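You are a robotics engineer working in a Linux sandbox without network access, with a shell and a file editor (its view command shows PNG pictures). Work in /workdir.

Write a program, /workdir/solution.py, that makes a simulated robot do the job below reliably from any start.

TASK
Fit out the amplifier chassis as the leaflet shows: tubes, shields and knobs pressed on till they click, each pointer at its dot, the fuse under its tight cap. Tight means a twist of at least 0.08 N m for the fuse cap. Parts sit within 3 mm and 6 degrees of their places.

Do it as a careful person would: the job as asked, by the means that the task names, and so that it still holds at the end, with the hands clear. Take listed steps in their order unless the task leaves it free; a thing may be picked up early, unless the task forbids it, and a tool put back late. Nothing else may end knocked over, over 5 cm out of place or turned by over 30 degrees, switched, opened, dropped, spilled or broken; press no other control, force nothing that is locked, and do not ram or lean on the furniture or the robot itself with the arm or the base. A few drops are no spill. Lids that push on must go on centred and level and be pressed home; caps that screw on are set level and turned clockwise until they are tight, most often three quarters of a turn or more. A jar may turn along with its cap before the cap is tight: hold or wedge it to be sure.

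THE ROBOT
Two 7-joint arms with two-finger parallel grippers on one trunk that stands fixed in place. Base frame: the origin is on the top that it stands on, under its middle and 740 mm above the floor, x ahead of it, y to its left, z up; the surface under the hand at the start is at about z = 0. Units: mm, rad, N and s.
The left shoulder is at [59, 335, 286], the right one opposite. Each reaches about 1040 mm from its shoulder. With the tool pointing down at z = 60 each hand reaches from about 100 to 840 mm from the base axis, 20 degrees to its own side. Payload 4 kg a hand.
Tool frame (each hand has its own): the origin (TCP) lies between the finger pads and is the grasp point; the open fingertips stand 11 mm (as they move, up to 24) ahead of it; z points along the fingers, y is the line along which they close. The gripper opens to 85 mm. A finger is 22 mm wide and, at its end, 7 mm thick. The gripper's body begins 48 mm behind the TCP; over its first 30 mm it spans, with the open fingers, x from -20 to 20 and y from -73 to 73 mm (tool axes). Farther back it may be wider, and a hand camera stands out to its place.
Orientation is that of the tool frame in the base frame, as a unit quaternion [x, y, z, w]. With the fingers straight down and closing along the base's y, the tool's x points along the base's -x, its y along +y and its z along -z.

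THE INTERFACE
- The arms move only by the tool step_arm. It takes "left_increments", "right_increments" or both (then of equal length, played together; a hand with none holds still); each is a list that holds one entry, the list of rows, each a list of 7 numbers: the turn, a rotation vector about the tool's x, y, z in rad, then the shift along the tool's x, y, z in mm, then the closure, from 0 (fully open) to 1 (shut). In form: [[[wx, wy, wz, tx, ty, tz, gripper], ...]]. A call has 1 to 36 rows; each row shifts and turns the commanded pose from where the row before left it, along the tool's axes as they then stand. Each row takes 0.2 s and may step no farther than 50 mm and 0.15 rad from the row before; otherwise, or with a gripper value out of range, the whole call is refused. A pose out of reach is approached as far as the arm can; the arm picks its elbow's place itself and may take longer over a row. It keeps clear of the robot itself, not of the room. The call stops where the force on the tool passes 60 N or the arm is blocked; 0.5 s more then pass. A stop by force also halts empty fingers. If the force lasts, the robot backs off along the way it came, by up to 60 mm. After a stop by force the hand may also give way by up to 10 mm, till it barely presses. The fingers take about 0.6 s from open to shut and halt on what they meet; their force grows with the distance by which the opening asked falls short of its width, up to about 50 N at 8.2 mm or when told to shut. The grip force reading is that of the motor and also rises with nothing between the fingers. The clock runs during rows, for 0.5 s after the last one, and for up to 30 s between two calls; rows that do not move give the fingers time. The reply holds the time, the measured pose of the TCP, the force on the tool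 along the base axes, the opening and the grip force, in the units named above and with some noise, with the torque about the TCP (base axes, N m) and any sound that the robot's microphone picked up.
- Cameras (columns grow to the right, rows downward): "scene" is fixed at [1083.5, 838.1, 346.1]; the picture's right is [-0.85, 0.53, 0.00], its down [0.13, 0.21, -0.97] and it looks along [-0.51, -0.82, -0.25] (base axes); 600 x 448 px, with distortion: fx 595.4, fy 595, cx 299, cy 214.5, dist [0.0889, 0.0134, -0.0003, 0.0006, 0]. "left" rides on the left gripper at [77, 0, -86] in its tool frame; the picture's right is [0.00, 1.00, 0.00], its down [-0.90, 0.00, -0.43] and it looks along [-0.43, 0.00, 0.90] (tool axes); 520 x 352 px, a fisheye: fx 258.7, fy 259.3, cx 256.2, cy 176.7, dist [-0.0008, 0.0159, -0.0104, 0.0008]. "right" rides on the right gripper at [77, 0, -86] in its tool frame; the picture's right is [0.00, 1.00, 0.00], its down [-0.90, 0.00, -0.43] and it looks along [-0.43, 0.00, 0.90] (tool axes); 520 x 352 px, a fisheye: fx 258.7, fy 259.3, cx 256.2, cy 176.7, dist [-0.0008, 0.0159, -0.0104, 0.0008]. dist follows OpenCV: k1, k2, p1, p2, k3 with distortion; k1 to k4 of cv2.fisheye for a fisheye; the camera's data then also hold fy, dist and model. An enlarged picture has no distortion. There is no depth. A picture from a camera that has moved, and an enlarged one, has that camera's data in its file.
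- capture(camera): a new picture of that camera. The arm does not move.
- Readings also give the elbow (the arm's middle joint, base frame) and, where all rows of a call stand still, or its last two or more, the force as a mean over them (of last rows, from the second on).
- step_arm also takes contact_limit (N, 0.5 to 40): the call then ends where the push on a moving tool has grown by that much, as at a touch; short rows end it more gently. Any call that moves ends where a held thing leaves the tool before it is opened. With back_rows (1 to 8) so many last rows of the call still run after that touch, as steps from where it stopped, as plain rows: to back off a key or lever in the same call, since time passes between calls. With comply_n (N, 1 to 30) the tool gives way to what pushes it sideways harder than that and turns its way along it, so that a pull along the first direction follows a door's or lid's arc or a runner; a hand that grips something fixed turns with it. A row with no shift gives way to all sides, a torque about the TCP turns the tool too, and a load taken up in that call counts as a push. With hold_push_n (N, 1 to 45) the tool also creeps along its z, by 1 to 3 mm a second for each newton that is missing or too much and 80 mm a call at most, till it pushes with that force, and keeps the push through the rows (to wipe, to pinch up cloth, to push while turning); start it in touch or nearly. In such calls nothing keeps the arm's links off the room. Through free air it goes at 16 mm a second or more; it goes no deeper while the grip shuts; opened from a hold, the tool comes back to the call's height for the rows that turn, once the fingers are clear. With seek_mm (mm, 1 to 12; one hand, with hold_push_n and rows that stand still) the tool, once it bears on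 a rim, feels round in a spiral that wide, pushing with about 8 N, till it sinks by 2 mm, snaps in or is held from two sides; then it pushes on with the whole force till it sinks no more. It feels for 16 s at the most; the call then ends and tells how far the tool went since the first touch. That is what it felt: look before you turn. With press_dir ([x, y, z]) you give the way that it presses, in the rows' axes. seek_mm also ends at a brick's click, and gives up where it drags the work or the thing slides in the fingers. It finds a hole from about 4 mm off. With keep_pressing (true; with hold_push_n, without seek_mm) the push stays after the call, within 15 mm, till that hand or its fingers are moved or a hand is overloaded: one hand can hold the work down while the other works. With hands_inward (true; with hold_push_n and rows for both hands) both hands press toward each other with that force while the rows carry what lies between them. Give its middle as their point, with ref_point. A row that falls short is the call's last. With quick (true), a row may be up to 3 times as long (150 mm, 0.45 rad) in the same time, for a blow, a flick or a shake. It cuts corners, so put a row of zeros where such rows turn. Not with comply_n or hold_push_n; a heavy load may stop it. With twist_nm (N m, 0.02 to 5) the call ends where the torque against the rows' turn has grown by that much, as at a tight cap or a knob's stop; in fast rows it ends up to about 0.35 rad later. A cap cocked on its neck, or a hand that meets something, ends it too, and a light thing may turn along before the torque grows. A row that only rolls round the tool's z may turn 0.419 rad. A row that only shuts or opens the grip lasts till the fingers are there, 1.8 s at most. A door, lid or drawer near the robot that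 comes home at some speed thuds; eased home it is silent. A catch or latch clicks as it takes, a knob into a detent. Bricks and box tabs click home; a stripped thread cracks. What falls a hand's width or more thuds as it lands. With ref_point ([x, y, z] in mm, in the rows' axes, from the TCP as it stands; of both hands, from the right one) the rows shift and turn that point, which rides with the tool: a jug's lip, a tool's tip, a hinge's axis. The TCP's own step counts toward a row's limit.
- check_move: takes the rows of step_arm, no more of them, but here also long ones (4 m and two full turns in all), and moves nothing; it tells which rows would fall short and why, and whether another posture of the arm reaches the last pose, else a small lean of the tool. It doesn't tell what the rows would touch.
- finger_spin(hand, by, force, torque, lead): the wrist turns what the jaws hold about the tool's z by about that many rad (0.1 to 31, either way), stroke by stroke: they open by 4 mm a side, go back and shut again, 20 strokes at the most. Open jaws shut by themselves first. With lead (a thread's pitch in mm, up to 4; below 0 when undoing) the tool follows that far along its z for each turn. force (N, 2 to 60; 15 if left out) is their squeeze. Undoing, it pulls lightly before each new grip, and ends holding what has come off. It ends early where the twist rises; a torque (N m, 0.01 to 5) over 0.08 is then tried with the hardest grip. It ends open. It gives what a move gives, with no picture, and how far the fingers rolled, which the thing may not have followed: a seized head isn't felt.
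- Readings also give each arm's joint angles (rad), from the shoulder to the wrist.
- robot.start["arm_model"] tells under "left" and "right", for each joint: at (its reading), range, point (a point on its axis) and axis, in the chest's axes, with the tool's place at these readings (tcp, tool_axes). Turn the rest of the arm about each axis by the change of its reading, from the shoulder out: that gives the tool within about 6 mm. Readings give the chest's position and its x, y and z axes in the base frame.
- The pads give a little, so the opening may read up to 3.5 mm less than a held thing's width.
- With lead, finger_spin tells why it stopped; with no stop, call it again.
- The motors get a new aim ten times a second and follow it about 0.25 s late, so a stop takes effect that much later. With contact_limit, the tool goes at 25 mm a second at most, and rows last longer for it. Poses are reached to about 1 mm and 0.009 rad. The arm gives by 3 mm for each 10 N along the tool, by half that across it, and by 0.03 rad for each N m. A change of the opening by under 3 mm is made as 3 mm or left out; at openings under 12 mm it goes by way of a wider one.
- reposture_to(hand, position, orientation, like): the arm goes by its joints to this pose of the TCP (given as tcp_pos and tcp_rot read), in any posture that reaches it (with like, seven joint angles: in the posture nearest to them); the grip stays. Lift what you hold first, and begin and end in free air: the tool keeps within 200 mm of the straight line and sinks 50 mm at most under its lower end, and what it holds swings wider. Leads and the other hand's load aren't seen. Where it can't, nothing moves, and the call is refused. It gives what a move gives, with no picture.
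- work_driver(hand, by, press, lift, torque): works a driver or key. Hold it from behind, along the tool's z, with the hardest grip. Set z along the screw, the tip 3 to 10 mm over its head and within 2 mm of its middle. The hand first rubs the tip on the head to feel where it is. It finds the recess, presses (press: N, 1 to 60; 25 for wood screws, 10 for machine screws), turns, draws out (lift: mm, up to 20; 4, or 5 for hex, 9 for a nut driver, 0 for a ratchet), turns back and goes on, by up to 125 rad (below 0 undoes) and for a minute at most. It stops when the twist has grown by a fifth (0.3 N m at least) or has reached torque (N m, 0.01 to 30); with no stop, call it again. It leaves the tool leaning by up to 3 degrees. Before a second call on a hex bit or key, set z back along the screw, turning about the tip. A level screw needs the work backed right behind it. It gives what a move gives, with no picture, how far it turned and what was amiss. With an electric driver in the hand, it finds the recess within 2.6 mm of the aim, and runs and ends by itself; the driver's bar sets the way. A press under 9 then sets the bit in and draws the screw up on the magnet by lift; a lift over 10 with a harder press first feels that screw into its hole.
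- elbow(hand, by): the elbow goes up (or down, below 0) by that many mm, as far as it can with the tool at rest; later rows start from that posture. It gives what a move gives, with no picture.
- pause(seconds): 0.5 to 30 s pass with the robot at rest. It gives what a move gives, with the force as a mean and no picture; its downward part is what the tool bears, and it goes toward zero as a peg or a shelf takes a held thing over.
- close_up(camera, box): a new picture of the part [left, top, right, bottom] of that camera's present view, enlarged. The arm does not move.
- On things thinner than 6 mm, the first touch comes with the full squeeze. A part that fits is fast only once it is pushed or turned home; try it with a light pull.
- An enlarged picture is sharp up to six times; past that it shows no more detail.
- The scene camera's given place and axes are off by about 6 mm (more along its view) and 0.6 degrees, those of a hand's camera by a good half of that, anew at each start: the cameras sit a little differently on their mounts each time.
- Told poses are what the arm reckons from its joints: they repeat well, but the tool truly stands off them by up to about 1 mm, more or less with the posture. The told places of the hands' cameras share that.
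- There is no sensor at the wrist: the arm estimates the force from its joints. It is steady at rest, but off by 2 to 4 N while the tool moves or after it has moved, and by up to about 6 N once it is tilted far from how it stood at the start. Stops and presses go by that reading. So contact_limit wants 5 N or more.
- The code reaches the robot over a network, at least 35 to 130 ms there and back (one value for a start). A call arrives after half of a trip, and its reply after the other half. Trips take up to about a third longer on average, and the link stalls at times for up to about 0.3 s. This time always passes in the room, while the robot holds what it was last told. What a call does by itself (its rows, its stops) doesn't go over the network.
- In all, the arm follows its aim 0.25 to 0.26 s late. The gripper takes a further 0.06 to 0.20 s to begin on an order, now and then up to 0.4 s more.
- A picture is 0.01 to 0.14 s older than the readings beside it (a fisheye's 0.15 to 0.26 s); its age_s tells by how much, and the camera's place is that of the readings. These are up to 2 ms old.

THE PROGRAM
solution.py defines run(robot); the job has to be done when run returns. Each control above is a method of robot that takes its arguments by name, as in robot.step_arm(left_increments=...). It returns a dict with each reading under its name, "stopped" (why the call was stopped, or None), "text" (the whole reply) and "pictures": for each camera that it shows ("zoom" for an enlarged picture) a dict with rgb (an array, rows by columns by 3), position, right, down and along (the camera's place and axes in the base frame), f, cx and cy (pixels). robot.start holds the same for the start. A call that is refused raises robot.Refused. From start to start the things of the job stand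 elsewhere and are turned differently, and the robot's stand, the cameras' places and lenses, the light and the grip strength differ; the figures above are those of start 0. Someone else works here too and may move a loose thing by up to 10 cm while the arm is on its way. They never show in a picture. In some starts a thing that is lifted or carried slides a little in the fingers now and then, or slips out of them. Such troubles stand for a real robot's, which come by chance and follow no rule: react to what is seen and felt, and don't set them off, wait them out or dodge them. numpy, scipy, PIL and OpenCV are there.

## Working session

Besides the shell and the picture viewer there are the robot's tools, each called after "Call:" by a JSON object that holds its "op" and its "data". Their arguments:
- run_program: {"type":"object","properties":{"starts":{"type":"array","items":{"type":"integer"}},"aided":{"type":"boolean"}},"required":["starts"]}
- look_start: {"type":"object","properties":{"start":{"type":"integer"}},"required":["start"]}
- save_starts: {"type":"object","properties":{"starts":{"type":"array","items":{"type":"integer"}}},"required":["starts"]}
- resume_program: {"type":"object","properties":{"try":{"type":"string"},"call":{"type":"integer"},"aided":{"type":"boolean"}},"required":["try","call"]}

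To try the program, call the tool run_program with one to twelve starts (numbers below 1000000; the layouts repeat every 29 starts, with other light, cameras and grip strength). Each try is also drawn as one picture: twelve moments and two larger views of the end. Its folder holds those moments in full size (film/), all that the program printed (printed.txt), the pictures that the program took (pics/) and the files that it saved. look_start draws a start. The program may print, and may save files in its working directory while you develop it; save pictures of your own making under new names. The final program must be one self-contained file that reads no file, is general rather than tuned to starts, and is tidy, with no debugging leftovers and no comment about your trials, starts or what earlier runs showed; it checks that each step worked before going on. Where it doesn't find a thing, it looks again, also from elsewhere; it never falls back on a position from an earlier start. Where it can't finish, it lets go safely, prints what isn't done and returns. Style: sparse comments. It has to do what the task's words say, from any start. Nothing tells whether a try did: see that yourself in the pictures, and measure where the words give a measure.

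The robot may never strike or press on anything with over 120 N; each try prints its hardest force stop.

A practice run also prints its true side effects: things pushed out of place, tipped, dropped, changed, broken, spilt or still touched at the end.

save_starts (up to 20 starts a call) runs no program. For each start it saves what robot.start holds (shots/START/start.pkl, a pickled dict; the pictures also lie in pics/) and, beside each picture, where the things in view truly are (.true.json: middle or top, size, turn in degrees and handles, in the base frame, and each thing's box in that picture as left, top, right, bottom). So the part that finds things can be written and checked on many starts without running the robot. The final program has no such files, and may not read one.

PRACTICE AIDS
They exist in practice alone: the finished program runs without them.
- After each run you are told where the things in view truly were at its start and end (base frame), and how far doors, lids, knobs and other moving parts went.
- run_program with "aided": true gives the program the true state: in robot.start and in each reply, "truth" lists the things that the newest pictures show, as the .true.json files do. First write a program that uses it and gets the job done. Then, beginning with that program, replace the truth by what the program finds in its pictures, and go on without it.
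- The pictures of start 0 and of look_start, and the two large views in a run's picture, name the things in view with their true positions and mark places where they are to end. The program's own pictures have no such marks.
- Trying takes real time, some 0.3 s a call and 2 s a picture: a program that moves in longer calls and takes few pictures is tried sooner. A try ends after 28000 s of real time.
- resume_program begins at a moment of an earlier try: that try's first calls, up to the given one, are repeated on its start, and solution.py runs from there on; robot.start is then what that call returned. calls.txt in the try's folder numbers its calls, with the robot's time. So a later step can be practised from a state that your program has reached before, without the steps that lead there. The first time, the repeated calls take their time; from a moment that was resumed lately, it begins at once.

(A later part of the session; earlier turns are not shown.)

```bash
cd /workdir && cat src/60_plan.py; cat dev/hooks.py dev/log.py dev/resume.py; cat off.py ev.py build.py
```

```text
# ---------------------------------------------------------------- planning grasps

LIFT = 50.


@dataclass
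class Holds:
    """Ways to hold a part: tool poses in its frame, their costs, and the openings before and after shutting."""
    tool: Pose
    cost: np.ndarray
    opening: float
    width: float

    def __getitem__(self, index):
        return replace(self, tool=self.tool[index], cost=self.cost[index])

    def ranked(self, extra):
        """The holds that are possible at these extra costs, cheapest first."""
        cost = self.cost + extra
        return replace(self, cost=cost)[np.argsort(cost)[:np.isfinite(cost).sum()]]

    def distinct(self):
        """The first of each set of holds that differ only by a turn about the part's axis."""
        keys = np.c_[self.tool.R[:, 2], self.tool.p[:, 2], norm(self.tool.p[:, :2])].round(1) + 0.
        return self[np.sort(np.unique(keys, axis=0, return_index=True)[1])]


@dataclass
class Plan:
    """Which arm takes a part with which hold, and where to: its seat, or a handier place on the bench."""
    arm: Arm
    part: Part
    hold: Holds
    goal: Pose
    cost: float
    seats: bool


@cache
def side_holds(kind, lying, firm):
    """Holds across the part's axis; firm ones bear the push into a socket."""
    low, high, width = kind.waist
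    tip, stations = fingertip(width), np.arange(-12, kind.length + 24, 2 if kind.length < 40 else 4 if firm else 6)
    if lying:
        side, roll, tilt, station, shy = (
            grid((0, 1), [0], range(30, 76, 5), stations, (0, 3, 6)) if firm else
            grid((0, 1), (0, -12, 12, -20, 20, -27, 27), range(45, 136, 15), stations, (0, 2, 4, 6, 8, 10))).T
        corner = tip * np.sin(np.radians(tilt)) + 11 * np.abs(np.cos(np.radians(tilt)))
        tool = Pose(station[:, None] * UP - (corner - kind.radius + 3.5 + shy)[:, None] * toward(roll),
                    lean(roll + 180 * side, tilt * (1 - 2 * side)))
        cost = np.abs(roll) / 6 + np.abs(tilt - (42 if firm else 90)) / 12
    else:
        azimuths = np.arange(22.5, 360, 45) if kind in KNOBS else np.arange(0, 360, 15)
        azimuth, tilt, station = grid(azimuths, range(-50, 51, 10), stations).T
        tool, cost = Pose(station[:, None] * UP, lean(azimuth, tilt)), np.abs(tilt) / 12
    heights = np.arange(0.5, kind.length)
    x, _, z = np.moveaxis(tool.inverse().apply(heights[:, None] * UP), -1, 0)
    on_pad = (np.abs(x) < 10) & (z < tip - 1) & (z > tip - 36)
    contact = (on_pad & (heights > (low if firm else min(low, 10))) & (heights < high)).sum(1)
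    good = (contact >= 7) & ~((np.abs(x) < 21) & (z < -19)).any(1) & ~(firm & on_pad & (heights < low)).any(1)
    middle = (on_pad * heights).sum(1) / np.maximum(on_pad.sum(1), 1)
    bite = tip - np.where(on_pad, z, tip).min(1)
    cost = cost + 60 / np.maximum(contact, 1) + 15 / np.maximum(bite, 1) + np.abs(middle - kind.length / 2) / (20 if firm else 8)
    return Holds(tool, cost, 2 * kind.radius + 8, width)[good]


@cache
def end_holds(kind):
    """Holds of a lying part by its two ends."""
    side, roll, pitch, skew, aside, shy = grid((-1, 1), range(-36, 37, 9), (0, -6, 6), (0, -7, 7), range(-6, 7, 2), (0, 3)).T
    R = lean(roll, 90 + pitch) @ turn('z', 90 * side + skew)
    depth = fingertip(kind.length) - kind.radius + 3.5 + shy
    tool = Pose(kind.length / 2 * UP - depth[:, None] * R[..., 2] + aside[:, None] * R[..., 0], R)
    cost = 14 + np.abs(roll) / 15 + (np.abs(pitch) + np.abs(skew)) / 4 + np.abs(aside) / 3 + shy / 2
    return Holds(tool, cost, min(kind.length + 12, OPEN), kind.length)


def rise_over(kind):
    """How far over its seat a part is clear of what it goes onto."""
    return 68. if kind is SHIELD else 36.


def strain(arm, tools, holds, solids, rise=LIFT):
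    """Cost of coming straight down to each tool pose and gripping there; infinite where that cannot be done."""
    shape, tools = tools.p.shape[:-1], Pose(tools.p.reshape(-1, 3), tools.R.reshape(-1, 3, 3))
    slack = np.minimum(arm.outline(tools)[2], arm.outline(tools + rise * UP)[2])
    outward = (tools.R[..., 0] * toward(arm.azimuth(tools.p))).sum(-1) + tools.R[:, 2, 0]
    room, live = np.full(len(slack), 12.), np.flatnonzero(slack > 2)
    for gap, height in ((holds.opening, 0), (holds.width, 0), *((holds.opening, rise / n) for n in (1, 2, 5))):
        for some in np.array_split(live, len(live) // 500 + 1):
            room[some] = np.minimum(room[some], arm.room(tools[some] + height * UP, gap, solids))
        live = live[room[live] > 0.5]
    cost = np.full(len(slack), np.inf)
    cost[live] = 16 / room[live] + 60 / np.minimum(slack[live] + 8, 80) + 0.4 * (1 - outward[live].clip(None, 1)) ** 2
    for tool in arm.shunned:
        cost += 25 * ((norm(tools.p - tool.p) < 80) & ((tools.R * tool.R).sum((1, 2)) > 2.85))
    return cost.reshape(shape)


def solvable(arm, tool, rise=LIFT):
    low = arm.solve(tool)
    high = None if low is None else arm.solve(tool + rise * UP)
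    return high is not None and np.abs(low - high).max() < 0.7


def pairings(arm, part, holds, goals, extra, solids, seats):
    """Plans for the holds and goals for which the arm has postures, cheapest first."""
    rise = rise_over(part.kind) if seats else LIFT
    costs = holds.cost[:, None] + extra + strain(arm, goals @ holds.tool[:, None], holds, solids, rise)
    can_pick, misses = cache(lambda i: solvable(arm, part.pose @ holds.tool[i])), 0
    for i, j in zip(*np.unravel_index(np.argsort(costs, None)[:np.isfinite(costs).sum()], costs.shape)):
        if can_pick(i):
            if solvable(arm, goals[j] @ holds.tool[i], rise):
                yield Plan(arm, part, holds[i], goals[j], costs[i, j], seats)
            elif (misses := misses + 1) > 40:
                return


def seatings(kind, seat):
    yaws = np.arange(0, 1 if kind in KNOBS else 360, 10.)
    return seat @ Pose(np.zeros((len(yaws), 3)), turn('z', yaws))


def cheapest(plans):
    return min((plan for plan in plans if plan), key=lambda plan: plan.cost, default=None)


def plan_seating(arm, part, seat, solids):
    holds = side_holds(part.kind, part.lying, True)
    holds = holds.ranked(strain(arm, part.pose @ holds.tool, holds, solids))
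    holds = holds if part.kind in KNOBS else holds.distinct()
    return next(pairings(arm, part, holds[:200], seatings(part.kind, seat), 0, solids, True), None)


def prospects(arm, kind, lying, places, seat, solids):
    """What it would cost the arm to seat a part from each of these places."""
    holds = side_holds(kind, lying, True)
    holds = holds if lying or kind in KNOBS else holds.distinct()
    holds = holds.ranked(strain(arm, seatings(kind, seat) @ holds.tool[:, None], holds, solids, rise_over(kind)).min(1))
    holds = holds[np.sort(np.unique(holds.tool.R[:, 2].round(1) + 0., axis=0, return_index=True)[1])[:5]]
    return (holds.cost[:, None] + strain(arm, places @ holds.tool[:, None], holds, solids)).min(0, initial=np.inf)


def plan_shift(arms, part, seat, bench):
    """Lays a part at a free place from which it can be seated."""
    kind, lying, solids = part.kind, part.lying and part.kind.length > 30, bench.solids(part)
    places = bench.free_places(part, lying)
    places = places[::len(places.p) // 1500 + 1]
    later = np.min([prospects(arm, kind, lying, places, seat, solids) for arm in arms], 0)
    later += norm(places.p - part.pose.p) / 400
    order = np.argsort(later)[:min(np.isfinite(later).sum(), 120)]
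    families = [side_holds(kind, part.lying, False)] + [end_holds(kind)] * bool(part.lying and 40 < kind.length < 78)
    plans = []
    for arm, holds in itertools.product(arms, families):
        holds = holds.ranked(strain(arm, part.pose @ holds.tool, holds, solids))
        holds = holds[np.sort(np.unique(holds.tool.R.round(1) + 0., axis=0, return_index=True)[1])[:12]]
        options = pairings(arm, part, holds, places[order], later[order], solids, False)
        plans.append(next((plan for plan in itertools.islice(options, 8)
                           if any(plan_seating(other, Part(kind, plan.goal), seat, solids) for other in arms)), None))
    return cheapest(plans)


def plan_strokes(arms, cap, solids):
    """The arm, the hold at which a clockwise stroke begins, and the stroke's angle."""
    options, yaws = [], np.arange(0, -360, -15.)
    for arm in arms:
        holds = side_holds(CAP, False, True).distinct()
        tools = (cap.pose - 3 * UP) @ Pose(np.zeros((len(yaws), 3)), turn('z', yaws)) @ holds.tool[:, None]
        costs = np.tile(holds.cost[:, None] + strain(arm, tools, holds, solids), 2)
        for span in (2, 3, 4, 6):
            worst = np.lib.stride_tricks.sliding_window_view(costs, span + 1, 1).max(-1)[:, :len(yaws)] + 30 / span
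            options += [(worst[i, j], span, arm, holds[i], yaws[j]) for i, j in np.argwhere(np.isfinite(worst))]
    for _, span, arm, hold, yaw in sorted(options, key=lambda option: option[0])[:150]:
        hold = replace(hold, tool=placed(0, 0, yaw) @ hold.tool)
        ends = [arm.solve(cap.pose @ placed(0, 0, -angle) @ hold.tool) for angle in (0, 15 * span)]
        if all(end is not None for end in ends) and np.abs(ends[0] - ends[1]).max() < 2.2 and solvable(arm, cap.pose @ hold.tool):
            return arm, hold, 15 * span
    raise Trouble('no way to turn the fuse cap')


def centred(pose, kind, hold):
    """A part's pose in tool axes once the pads have squared it up between them."""
    planned, middle = hold.tool.inverse(), pose.at(0, 0, kind.length / 2) * [1, 0, 1]
    R = turn('y', np.degrees(Rotation.from_matrix(pose.R @ planned.R.T).as_rotvec()[1])) @ planned.R
    return Pose(middle - kind.length / 2 * R[:, 2], R)
import pickle as _pk
_n=[0];_look=Arm.look
def look(self,*a,**k):
    v=_look(self,*a,**k);_n[0]+=1
    import inspect
    tag=inspect.stack()[1].function
    _pk.dump(dict(pic=v.lens,side=self.side,gap=float(self.reading('finger_gap')),err=self.mount_error,mount=(self.mount.p,self.mount.R),tag=tag,truth=self.rig.last_truth,note=getattr(self.rig,'note',None)),open(f'v{_n[0]:03d}.pkl','wb'))
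    v.n=_n[0]
    return v
Arm.look=look
_call=Rig.call
def call(self,name,**k):
    try: r=_call(self,name,**k)
    except Refusal as e:
        print('  REFUSED',getattr(self,'count',0),np.round(k.get('position',0)),np.round(k.get('like',0),2),self.reply[k.get('hand','left')+'_joint angles'],e);raise
    self.last_truth=r.get('truth');self.count=getattr(self,'count',0)+1
    extra=[l[:160] for l in r['text'].split('\n') if not l.startswith(('left_','right_','time','chest','taken')) and 'joints allow' not in l and 'times; it' not in l]
    if name in('step_arm','reposture_to','finger_spin'):
        h=k.get('hand') or ('left' if 'left_increments' in k else 'right');a=self.arms[h=='right']
        q=r[h+'_joint angles']
        with open('moves.txt','a') as f: print(self.count,name[:4],h[0],r['time'],r[h+'_tcp_pos'],'e',(a.pose.p-(a.aim.p if name=='step_arm' else k.get('position',a.aim.p))).round(1).tolist(),'F',r[h+'_contact_force'],'Mz',round(float(a.pose.z@r[h+'_moment']),2),'gap',r[h+'_finger_gap'],'q',[round(x,1) for x in q],('dq',round(float(np.abs(np.subtract(q,k['like'])).max()),2)) if 'like' in k else '',extra or '',file=f)
    extra=[e[:70] for e in extra if 'changed by as much' not in e and 'snap' not in e and 'sank and' not in e and 'push on' not in e]
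    if extra: print('  call',self.count,extra)
    return r
Rig.call=call

_MODEL={'left': {'at': [-0.13701, 0.27576, -0.68836, 1.57813, 0.17733, 1.35228, 2.5693], 'range': [[-3.05433, 3.05433], [-2.19911, 2.19911], [-3.05433, 3.05433], [0.03491, 2.53073], [-3.05433, 3.05433], [-2.04204, 2.04204], [-3.05433, 3.05433]], 'point': [[60.0, 330.0, -128.3], [59.3, 335.3, 0.0], [115.1, 349.5, 202.5], [168.7, 351.9, 406.0], [336.6, 236.4, 361.8], [423.5, 180.3, 338.8], [423.2, 180.1, 171.3]], 'axis': [[0.0, 0.0, -1.0], [-0.1365, 0.9906, 0.0], [0.2697, 0.0372, 0.9622], [0.5001, 0.8485, -0.1729], [0.8209, -0.5281, -0.2173], [0.5409, 0.8411, -0.0007], [-0.0008, -0.0003, -1.0]], 'slides': [False, False, False, False, False, False, False], 'tcp': [423.1, 180.1, 29.3], 'tool_axes': [[-1.0, -0.0008, 0.0008], [-0.0008, 1.0, -0.0003], [-0.0008, -0.0003, -1.0]]}, 'right': {'at': [-0.13596, 0.27088, -0.72955, 1.40098, 0.17959, 1.53694, 2.56075], 'range': [[-3.05433, 3.05433], [-2.19911, 2.19911], [-3.05433, 3.05433], [0.03491, 2.53073], [-3.05433, 3.05433], [-2.04204, 2.04204], [-3.05433, 3.05433]], 'point': [[60.0, -330.0, -128.3], [59.3, -335.3, 0.0], [114.2, -349.3, 202.7], [166.5, -351.6, 406.6], [337.2, -232.0, 400.7], [425.6, -173.7, 397.1], [425.6, -173.6, 229.7]], 'axis': [[0.0, 0.0, 1.0], [0.1355, 0.9908, 0.0], [-0.2651, 0.0363, -0.9635], [-0.5352, 0.8257, 0.1783], [-0.8353, -0.5487, 0.0337], [-0.5491, 0.8358, -0.0002], [-0.0003, 0.0001, 1.0]], 'slides': [False, False, False, False, False, False, False], 'tcp': [425.6, -173.6, 87.6], 'tool_axes': [[-1.0, -0.0005, -0.0003], [-0.0005, 1.0, -0.0001], [0.0003, -0.0001, -1.0]]}}
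_init=Rig.__init__
def init(self,robot):
    self.last_truth=robot.start.get('truth')
    if robot.start['time']>0:
        st=dict(robot.pause(seconds=0.5));st['arm_model']=_MODEL
        st['pictures']={s:robot.capture(camera=s)['pictures'][s] for s in('left','right')}
        robot.start=st;self.resumed=True
    _init(self,robot)
    if hasattr(self,'resumed'):
        for a in self.arms: a.opening=0. if a.reading('grasp_force')>20 else float(min(85,a.reading('finger_gap')))
Rig.__init__=init
import builtins as _b,time as _time
def print(*a,**k):
    if 'file' in k: return _b.print(*a,**k)
    with open('log.txt','a') as f: _b.print(*a,file=f)
    if str(a[0]).startswith(('Trying','Stopped','All')): _b.print(str(a[0])[:110])
def _true(rig,kind,near):
    names={'fuse':'cartridge fuse'};n=names.get(kind.name,kind.name.replace(' knob',' pointer knob'))
    L=[t for t in rig.last_truth or [] if t['name']==n]
    return min(L,key=lambda t:norm(vec(*t['centre'])-near),default=None)
def _err(f,label,pose,kind):
    m=pose.at(0,0,kind.length/2);t=_true(f.rig,kind,m)
    if t:
        e=t['centre']-m;tl=np.degrees(np.arccos(pose.z[2].clip(-1,1)));yw=round(wrap(t['yaw']+90-pose.yaw)) if kind in KNOBS else 0
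        print(f'   [{label}]',kind.name,e.round(1),'tilt',t['tilt'],'/',round(float(tl),1),'yaw',yw,'!!' if norm(e)>3.2 or abs(t['tilt']-tl)>3 or abs(yw)>4 else '')
def _note(self,p): self.rig.note=(p.kind.name,p.pose.p.tolist(),p.pose.R.tolist())
_confirm=Fitter.confirm
def confirm(self,arm,part):
    _note(self,part);_err(self,'pick',part.pose,part.kind);_confirm(self,arm,part);self.rig.note=None
Fitter.confirm=confirm
_take=Fitter.take
def take(self,plan):
    print(' ',self.rig.count,plan.part.kind.name,plan.arm.side,'seat' if plan.seats else f'shift to {plan.goal.p[:2].round()}',plan.part.middle.round(),'L'*plan.part.lying,'cost',round(plan.cost),'score',round(plan.part.score,2));return _take(self,plan)
Fitter.take=take
_carry=Fitter.carry
def carry(self,goal,h):
    _carry(self,goal,h);p=self.load();_err(self,'held',p.pose,p.kind);_note(self,p)
Fitter.carry=carry
_let=Fitter.let_go
def let_go(self,pose,parts):
    print('   release off',(self.load().pose.p-pose.p).round(1));return _let(self,pose,parts)
Fitter.let_go=let_go
_feel=Arm.feel_for_hole
def feel(self,w):
    z=self.pose.p[2];r=_feel(self,w);print('   SEEK',self.rig.count,w,r);return r
Arm.feel_for_hole=feel
_follow=Arm.follow
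def follow(self,poses,still=0,**o):
    y=self.pose.yaw;r=_follow(self,poses,still,**o)
    if 'twist_nm' in o: print('   stroke',round(wrap(y-self.pose.yaw)),r,self.reading('moment'),[(t['centre'][2],t['yaw']) for t in self.rig.last_truth or [] if t['name']=='fuse cap'])
    return r
Arm.follow=follow
_recover=Fitter.recover
def recover(self):
    p=self.held and not self.gripping() and self.load()
    if p: print('   DROP',self.rig.count,p.kind.name,'from',self.held.part.middle.round(),'at',p.middle.round(),'seats',self.held.seats)
    _recover(self)
    if p: print('   dropped now',[(t['centre'],t['tilt']) for t in [_true(self.rig,p.kind,p.middle*[1,1,0])] if t])
Fitter.recover=recover
_fit=Fitter.fit
def fit(self,step):
    self.rig.note=None;print(f'== {step.kind.name} call {self.rig.count} cpu {_time.process_time():.0f}');return _fit(self,step)
Fitter.fit=fit
def _dump(self,name):
    b=self.bench;P=lambda p:(p.p,p.R)
    _pk.dump(dict(chassis=P(b.chassis),rack=P(b.rack),leaflets=[P(f) for f in b.leaflets],away=b.clutter[0].away.astype('f4'),origin=b.sheet.origin,top=b.top,bare=b.bare,stand=b.stand,
        loose=[(p.kind.name,P(p.pose),p.score,p.area) for p in b.loose],fitted=[(p.kind.name,P(p.pose),1,0) for p in b.fitted],
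        arms=[(a.side,a.mount_error,a.bench_colour,P(a.mount)) for a in self.arms],call=self.rig.count,n=_n[0]),open(name,'wb'))
_choose=Fitter.choose
def choose(self,step):
    _dump(self,f's{self.rig.count:04d}.pkl');return _choose(self,step)
Fitter.choose=choose
_inspect=Fitter.inspect
def inspect(self,part):
    _note(self,part);r=_inspect(self,part);self.rig.note=None
    if r is None: print('   not confirmed',part.kind.name,part.middle.round(),round(part.score,2),'view',_n[0],[(p.kind.name,p.middle.round(),round(p.score,2)) for p in self.bench.loose if norm(p.middle-part.middle)<60])
    return r
Fitter.inspect=inspect
_search=Fitter.search
def search(self):
    print('   SEARCH',self.rig.count,_n[0]);_search(self)
Fitter.search=search
import os
_RES=open('/workdir/dev/res.txt').read().split()
def _start(self):
    d=_pk.load(open(_RES[0],'rb'));KN={k.name:k for k in (RECTIFIER,POWER,PREAMP,SHIELD,FUSE,CAP,*KNOBS)}
    b=self.bench=Bench(Pose(*d['chassis']));b.sheet=Sheet((200,1000),d['origin'][1]+vec(0,1400-1e-3),4)
    b.rack=Pose(*d['rack']);b.leaflets=[Pose(*x) for x in d['leaflets']];b.top,b.bare,b.stand=d['top'],d['bare'],d['stand']
    b.clutter=[Clutter(b.sheet,d['away']<1)]
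    b.loose,b.fitted=([Part(KN[n],Pose(*p),sc,a) for n,p,sc,a in d[k]] for k in('loose','fitted'))
    self.arms=[]
    for side,err,col,m in d['arms']:
        a=self.rig.arms[side=='right'];a.mount_error,a.bench_colour,a.mount=err,col,Pose(*m);self.arms.append(a)
    self.busy={a for a in self.arms if a.pose.p[2]<400};self.rig.count=d['call']+3
Fitter.start=_start
STEPS[:]=STEPS[len(_pk.load(open(_RES[0],'rb'))['fitted']):][:int(_RES[1]) if len(_RES)>1 else 99]
import pickle,glob,json,numpy as np,cv2,types,os
from core import *
from mont import mont
np.set_printoptions(precision=2,suppress=True,linewidth=200)
class FakeRobot:
    class Refused(Exception): pass
    def __init__(s,start): s.start=start
def rig_of(s):
    return Rig(FakeRobot(pickle.load(open(f'/workdir/shots/{s%29}/start.pkl','rb'))))
def load_view(f,rig,own_err=False):
    d=pickle.load(open(f,'rb'));arm=rig.arms[d['side']=='right']
    rig.reply=dict(rig.reply);rig.reply[d['side']+'_finger_gap']=d['gap']
    if own_err: arm.mount_error=d['err']
    v=View(d['pic'],arm);v.d=d;v.name=f;return v
def views(s,rig=None):
    rig=rig or rig_of(s)
    return rig,[load_view(f,rig) for f in sorted(glob.glob(f'/workdir/ds/{s}/v*.pkl'))]
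def truth(s):
    out={}
    L=[t for f in sorted(glob.glob(f'/workdir/ds/{s}/v*.pkl')) for t in pickle.load(open(f,'rb'))['truth'] or []]
    for t in L: out[(t['name'],tuple(t['centre']))]=t
    return list(out.values())
def true_chassis(s):
    t=[t for t in truth(s) if 'chassis' in t['name']][0]
    return placed(*t['centre'][:2],t['yaw']-90)@placed(1.2,0)
def bgr(v): return np.ascontiguousarray(v.lens['rgb'][...,::-1]).copy()
def draw_pts(im,v,P,c=(0,255,0),k=1):
    for q in v.project(np.array(P,float).reshape(-1,3)):
        if np.isfinite(q).all() and np.abs(q).max()<3000: cv2.circle(im,tuple(int(x) for x in np.round((q+.5)*k-.5)),0,c,-1)
def draw_box(im,v,b,c=(0,255,0),k=1):
    C=b.corners()
    for i in range(8):
        for j in (1,2,4):
            if not i&j: draw_pts(im,v,np.linspace(C[i],C[i|j],40),c,k)
ERRS=pickle.load(open('/workdir/errs.pkl','rb')) if os.path.exists('/workdir/errs.pkl') else {}
def setup(s):
    rig,V=views(s);C=true_chassis(s)
    for a in rig.arms:
        a.mount_error=ERRS.get((s,a.side),np.zeros(6))
        mine=[v for v in V if v.arm is a]
        if mine: a.bench_colour=bench_colour(mine[0],C)
    return rig,V,C
KINDS={'rectifier tube':RECTIFIER,'power tube':POWER,'preamp tube':PREAMP,'tube shield':SHIELD,'cartridge fuse':FUSE,'fuse cap':CAP,'red pointer knob':RED,'black pointer knob':BLACK,'cream pointer knob':CREAM}
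def true_parts(s):
    out=[]
    for t in truth(s):
        k=KINDS.get(t['name'])
        if k: 
            c=np.array(t['centre'])
            if not any(o[0] is k and norm(o[1]-c)<8 for o in out): out.append((k,c,k.length>40 and c[2]<20,t))
    return out
def replay(d):
    s=int(d.rstrip('/').split('start')[-1]);rig=rig_of(s)
    V=[load_view(f,rig) for f in sorted(glob.glob(d+'/v*.pkl'))]
    for v in V:
        v.arm.mount=Pose(*v.d['mount'])
    C=true_chassis(s%29)
    for a in rig.arms:
        mine=[v for v in V if v.arm is a and v.d['tag']=='sweep']
        if mine:
            a.bench_colour=bench_colour(mine[0],C)
            later=[v for v in V if v.arm is a and v.d['err'].any()]
            if later: a.mount_error=later[0].d['err']
            else: calibrate(a,[v for v in V if v.arm is a and v.d['tag']=='calibrate'],C,chassis_solids(C)[1:5])
    S=[v for v in V if v.d['tag']=='sweep' and not v.d['err'].any()]
    return s,rig,V,C,[v for v in S if v.lens.get('model')=='fisheye'],[v for v in S if v.lens.get('model')!='fisheye']
KN={k.name:k for k in KINDS.values()}
def load_state(f):
    d=pickle.load(open(f,'rb'));s=int(f.split('start')[-1].split('/')[0]);rig=rig_of(s);F=Fitter(rig)
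    b=F.bench=Bench(Pose(*d['chassis']));b.sheet=Sheet((200,1000),d['origin'][1]+vec(0,1400-1e-3),4)
    b.rack=Pose(*d['rack']);b.leaflets=[Pose(*x) for x in d['leaflets']];b.top,b.bare,b.stand=d['top'],d['bare'],d['stand']
    b.clutter=[Clutter(b.sheet,d['away']<1)]
    b.loose,b.fitted=([Part(KN[n],Pose(*p),sc,a) for n,p,sc,a in d[k]] for k in('loose','fitted'))
    F.arms=[]
    for side,err,col,m in d['arms']:
        a=rig.arms[side=='right'];a.mount_error,a.bench_colour,a.mount=err,col,Pose(*m);F.arms.append(a)
    F.d=d;return F
def put(arm,tool,gap=85.):
    r=arm.rig.reply=dict(arm.rig.reply);q=arm.solve(tool)
    r[arm.side+'_tcp_pos']=tool.p;r[arm.side+'_tcp_rot']=Rotation.from_matrix(tool.R).as_quat();r[arm.side+'_joint angles']=q;r[arm.side+'_finger_gap']=gap;arm.aim=tool
def noted(v):
    n=v.d['note'];return n and Part(KN[n[0]],Pose(np.array(n[1]),np.array(n[2])))
def truth_near(v,p,r=10):
    n={'fuse':'cartridge fuse'}.get(p.kind.name,p.kind.name.replace(' knob',' pointer knob'))
    T=[t for t in v.d['truth'] or [] if t['name']==n and norm(np.array(t['centre'])-p.middle)<r];return T[0] if T else None
"""short event list of runs"""
import sys,glob,re
for d in sys.argv[1:]:
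    L=open(d+'/log.txt').read().splitlines();print('#',d,len([l for l in L if l.startswith('==')]),'steps; shifts',len([l for l in L if 'shift to' in l]),'seeks',len([l for l in L if 'SEEK' in l]),'refused',len([l for l in L if 'REFUSED' in l]),'strokes',sum(int(l.split()[1]) for l in L if 'stroke' in l),[l for l in L if l.startswith('==')][-1:])
    for l in L:
        if re.search(r'!!|DROP|dropped|SEARCH|not conf|Trying|Stopped|SEEK.*False|stopped \(|heard',l) and 'twist' not in l: print('   ',l.strip()[:170])
import glob,sys
src=''.join(open(f).read() for f in sorted(glob.glob('/workdir/src/*.py')))
open('/workdir/core.py','w').write(src)
for f in sys.argv[1:]: src+='\n\n'+open('/workdir/dev/'+f+'.py').read()
open('/workdir/solution.py','w').write(src.rstrip()+'\n')
```

```bash
cd /workdir && ls runs | tail -20; python3 ev.py runs/029_start{4,6,7,8,11,12} | cut -c1-190
```

```text
025_start9
026_start9
027_start0
027_start1
027_start2
027_start3
028_start0
028_start1
028_start2
028_start3
028_start4
028_start5
029_start10
029_start11
029_start12
029_start3
029_start4
029_start6
029_start7
029_start8
# runs/029_start4 6 steps; shifts 14 seeks 1 refused 2 strokes 0 ['== preamp tube call 331 cpu 49']
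    not confirmed power tube [ 308. -452.   16.] 0.55 view 38 [('preamp tube', array([ 316., -454.,   11.]), np.float64(0.6)), ('preamp tube', array([ 284., -476.,   11.]), n
    Trying again: a power tube is not where it was.
    [pick] power tube [-0.5  3.4 -0.5] tilt 92 / 92.0 yaw 0 !!
    [pick] preamp tube [402.  316.9   0. ] tilt 90 / 90.0 yaw 0 !!
    Trying again: the fingers met something over the preamp tube.
    [pick] preamp tube [403.  313.9   0. ] tilt 90 / 90.0 yaw 0 !!
    Trying again: the fingers shut to 0.0 mm on the preamp tube.
    [pick] preamp tube [400.5 318.4   0. ] tilt 90 / 90.0 yaw 0 !!
    Trying again: the fingers met something over the preamp tube.
    [pick] preamp tube [403.  315.9   0. ] tilt 90 / 90.0 yaw 0 !!
    Trying again: the fingers shut to 0.0 mm on the preamp tube.
    [pick] preamp tube [396.5 322.4   0. ] tilt 90 / 90.0 yaw 0 !!
    Trying again: the fingers met something over the preamp tube.
    [pick] preamp tube [383.  317.9   0. ] tilt 90 / 90.0 yaw 0 !!
    Trying again: the fingers shut to 0.0 mm on the preamp tube.
    [pick] preamp tube [409.5 326.9   0. ] tilt 90 / 90.0 yaw 0 !!
    Trying again: the fingers shut to 0.0 mm on the preamp tube.
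    [pick] preamp tube [397.5 332.9   0. ] tilt 90 / 90.0 yaw 0 !!
    Trying again: the fingers met something over the preamp tube.
    [pick] preamp tube [398.  334.9   0. ] tilt 90 / 90.0 yaw 0 !!
    Trying again: the fingers met something over the preamp tube.
    [pick] preamp tube [410.5 327.9   0. ] tilt 90 / 90.0 yaw 0 !!
    Trying again: the fingers shut to 0.0 mm on the preamp tube.
    [pick] preamp tube [391.5 335.4   0. ] tilt 90 / 90.0 yaw 0 !!
    Trying again: the arm was held up on its way.
    [held] preamp tube [390.4 337.4 -54.2] tilt 90 / 90.1 yaw 0 !!
    Stopped: the preamp tube could not be fitted. Not done: preamp tube, tube shield, tube shield, tube shield, fuse, fuse cap, red knob, black knob, black knob, cream knob.
# runs/029_start6 15 steps; shifts 6 seeks 5 refused 2 strokes 645 ['== cream knob call 835 cpu 101']
    [held] tube shield [ 0.3 -0.1  4.6] tilt 3 / 0.2 yaw 0 !!
    SEARCH 697 93
    Trying again: no black knob could be taken.
    SEARCH 738 111
    Trying again: no black knob could be taken.
    [held] black knob [ 0.9 -0.  -0.7] tilt 5 / 0.3 yaw 15 !!
# runs/029_start7 6 steps; shifts 13 seeks 1 refused 2 strokes 0 ['== preamp tube call 408 cpu 62']
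    not confirmed power tube [ 296. -212.   16.] 0.46 view 41 []
    Trying again: a power tube is not where it was.
    Trying again: the power tube has been moved.
    not confirmed power tube [ 302. -470.   16.] 0.55 view 56 [('preamp tube', array([ 306., -462.,   11.]), np.float64(0.6))]
    Trying again: a power tube is not where it was.
    [pick] preamp tube [381.   71.7   0. ] tilt 90 / 90.0 yaw 0 !!
    Trying again: the fingers met something over the preamp tube.
    [pick] preamp tube [382.5  71.2   0. ] tilt 90 / 90.0 yaw 0 !!
    Trying again: the fingers met something over the preamp tube.
    [pick] preamp tube [383.   71.7   0. ] tilt 90 / 90.0 yaw 0 !!
    Trying again: the fingers shut to 0.0 mm on the preamp tube.
    [pick] preamp tube [419.   68.7   0. ] tilt 90 / 90.0 yaw 0 !!
    Trying again: the fingers met something over the preamp tube.
    [pick] preamp tube [410.5  76.7   0. ] tilt 90 / 90.0 yaw 0 !!
    Trying again: the fingers met something over the preamp tube.
    [pick] preamp tube [410.5  79.2   0. ] tilt 90 / 90.0 yaw 0 !!
    Trying again: the fingers met something over the preamp tube.
    [pick] preamp tube [411.5  76.2   0. ] tilt 90 / 90.0 yaw 0 !!
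    [held] preamp tube [  91.7 -313.5   24.2] tilt 0 / 89.9 yaw 0 !!
    [pick] preamp tube [  85.5 -294.    75. ] tilt 0 / 90.0 yaw 0 !!
    Trying again: the fingers met something over the preamp tube.
    [pick] preamp tube [  98.5 -305.    75. ] tilt 0 / 90.0 yaw 0 !!
    Trying again: the fingers shut to 24.3 mm on the preamp tube.
    [pick] preamp tube [  59. -314.   75.] tilt 0 / 90.0 yaw 0 !!
    Trying again: the fingers shut to 0.0 mm on the preamp tube.
    call 575 ['heard: thud, thud', 'stops so far: 1']
    not confirmed preamp tube [689. 416.  11.] 0.65 view 106 [('black knob', array([715., 446.,   9.]), np.float64(0.7))]
    Trying again: a preamp tube is not where it was.
    not confirmed preamp tube [ 303. -569.   11.] 0.6 view 111 []
    Trying again: a preamp tube is not where it was.
    Stopped: the preamp tube could not be fitted. Not done: preamp tube, tube shield, tube shield, tube shield, fuse, fuse cap, red knob, black knob, black knob, cream knob.
# runs/029_start8 11 steps; shifts 7 seeks 5 refused 1 strokes 0 ['== fuse cap call 591 cpu 97']
    [pick] rectifier tube [-4.   3.5  0.5] tilt 90 / 92.0 yaw 0 !!
    [held] rectifier tube [-3.8  4.  -0. ] tilt 91 / 92.1 yaw 0 !!
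    [pick] rectifier tube [-3.5  0.7 -0.5] tilt 93 / 92.0 yaw 0 !!
    [pick] power tube [-4.   0.2 -0.5] tilt 92 / 92.0 yaw 0 !!
    [held] power tube [-0.3 -0.3  3.9] tilt 3 / 0.2 yaw 0 !!
    [held] preamp tube [-1.   0.5 -4. ] tilt 90 / 89.9 yaw 0 !!
    [pick] tube shield [ 70.  -27.5   0. ] tilt 90 / 90.0 yaw 0 !!
    Trying again: the tube shield has been moved.
    not confirmed tube shield [449. 793.  15.] 0.84 view 64 []
    Trying again: a tube shield is not where it was.
    call 380 ['stopped (left hand): the held thing left the tool; the commanded pose ']
    Trying again: the arm was held up on its way.
    DROP 380 tube shield from [520. 766.  15.] at [449. 775.  84.] seats False
    dropped now [([414.0, 738.0, 15.0], 90)]
    [held] tube shield [-0.2 -1.6  4.3] tilt 0 / 0.2 yaw 0 !!
    [held] fuse cap [-1.4  4.3  3.4] tilt 6 / 0.3 yaw 0 !!
    Stopped: the fingers met something over the fuse cap. Not done: fuse cap, red knob, black knob, black knob, cream knob.
# runs/029_start11 5 steps; shifts 16 seeks 1 refused 1 strokes 0 ['== preamp tube call 389 cpu 69']
    not confirmed power tube [ 310. -451.   16.] 0.58 view 41 [('preamp tube', array([ 302., -455.,   11.]), np.float64(0.62)), ('preamp tube', array([ 328., -485.,   11.]), 
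    Trying again: a power tube is not where it was.
    Trying again: the power tube has been moved.
    Trying again: the power tube has been moved.
    [pick] power tube [-0.5  3.6 -0.5] tilt 92 / 92.0 yaw 0 !!
    [pick] preamp tube [ 412.  -112.9    0. ] tilt 90 / 90.0 yaw 0 !!
    Trying again: the fingers shut to 0.0 mm on the preamp tube.
    [pick] preamp tube [404.  157.6   0. ] tilt 90 / 90.0 yaw 0 !!
    Trying again: the preamp tube has been moved.
    [pick] preamp tube [404.  122.1   0. ] tilt 90 / 90.0 yaw 0 !!
    Trying again: the fingers met something over the preamp tube.
    [pick] preamp tube [408.5 115.1   0. ] tilt 90 / 90.0 yaw 0 !!
    Trying again: the fingers met something over the preamp tube.
    [pick] preamp tube [408.  114.6   0. ] tilt 90 / 90.0 yaw 0 !!
    Trying again: the fingers met something over the preamp tube.
    [pick] preamp tube [408.5 114.6   0. ] tilt 90 / 90.0 yaw 0 !!
    Trying again: the fingers met something over the preamp tube.
    [pick] preamp tube [408.5 114.6   0. ] tilt 90 / 90.0 yaw 0 !!
    Trying again: the fingers shut to 0.0 mm on the preamp tube.
    [pick] preamp tube [398.  128.6   0. ] tilt 90 / 90.0 yaw 0 !!
    Trying again: the fingers met something over the preamp tube.
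    [pick] preamp tube [407.5 117.1   0. ] tilt 90 / 90.0 yaw 0 !!
    Trying again: the fingers shut to 0.0 mm on the preamp tube.
    [pick] preamp tube [406.5 122.6   0. ] tilt 90 / 90.0 yaw 0 !!
    Trying again: the fingers shut to 0.0 mm on the preamp tube.
    [pick] preamp tube [401.5 121.1   0. ] tilt 90 / 90.0 yaw 0 !!
    Trying again: the fingers met something over the preamp tube.
    [pick] preamp tube [403.5 117.1   0. ] tilt 90 / 90.0 yaw 0 !!
    Trying again: the fingers met something over the preamp tube.
    [pick] preamp tube [415.5 109.6   0. ] tilt 90 / 90.0 yaw 0 !!
    Trying again: the fingers shut to 0.0 mm on the preamp tube.
    Stopped: the preamp tube could not be fitted. Not done: preamp tube, preamp tube, tube shield, tube shield, tube shield, fuse, fuse cap, red knob, black knob, black knob,
    call 597 ['stops so far: 1, the hardest at 60 N', 'stopped (left hand): the held thing left the tool; the commanded pose ']
# runs/029_start12 15 steps; shifts 7 seeks 6 refused 7 strokes 500 ['== cream knob call 819 cpu 94']
    [pick] rectifier tube [ 0.   4.6 -0.5] tilt 93 / 92.0 yaw 0 !!
    [held] rectifier tube [-1.   4.6 -0.4] tilt 93 / 91.9 yaw 0 !!
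    Trying again: the power tube has been moved.
    [pick] power tube [ 0.5  3.9 -0.5] tilt 92 / 92.0 yaw 0 !!
    [held] power tube [-0.1 -0.7  3.5] tilt 1 / 0.3 yaw 0 !!
    Trying again: reposture_to was refused: it found no way there; nothing moved.
    SEEK 616 5 False
    [held] black knob [-0.8 -0.   1.6] tilt 4 / 0.1 yaw 0 !!
```

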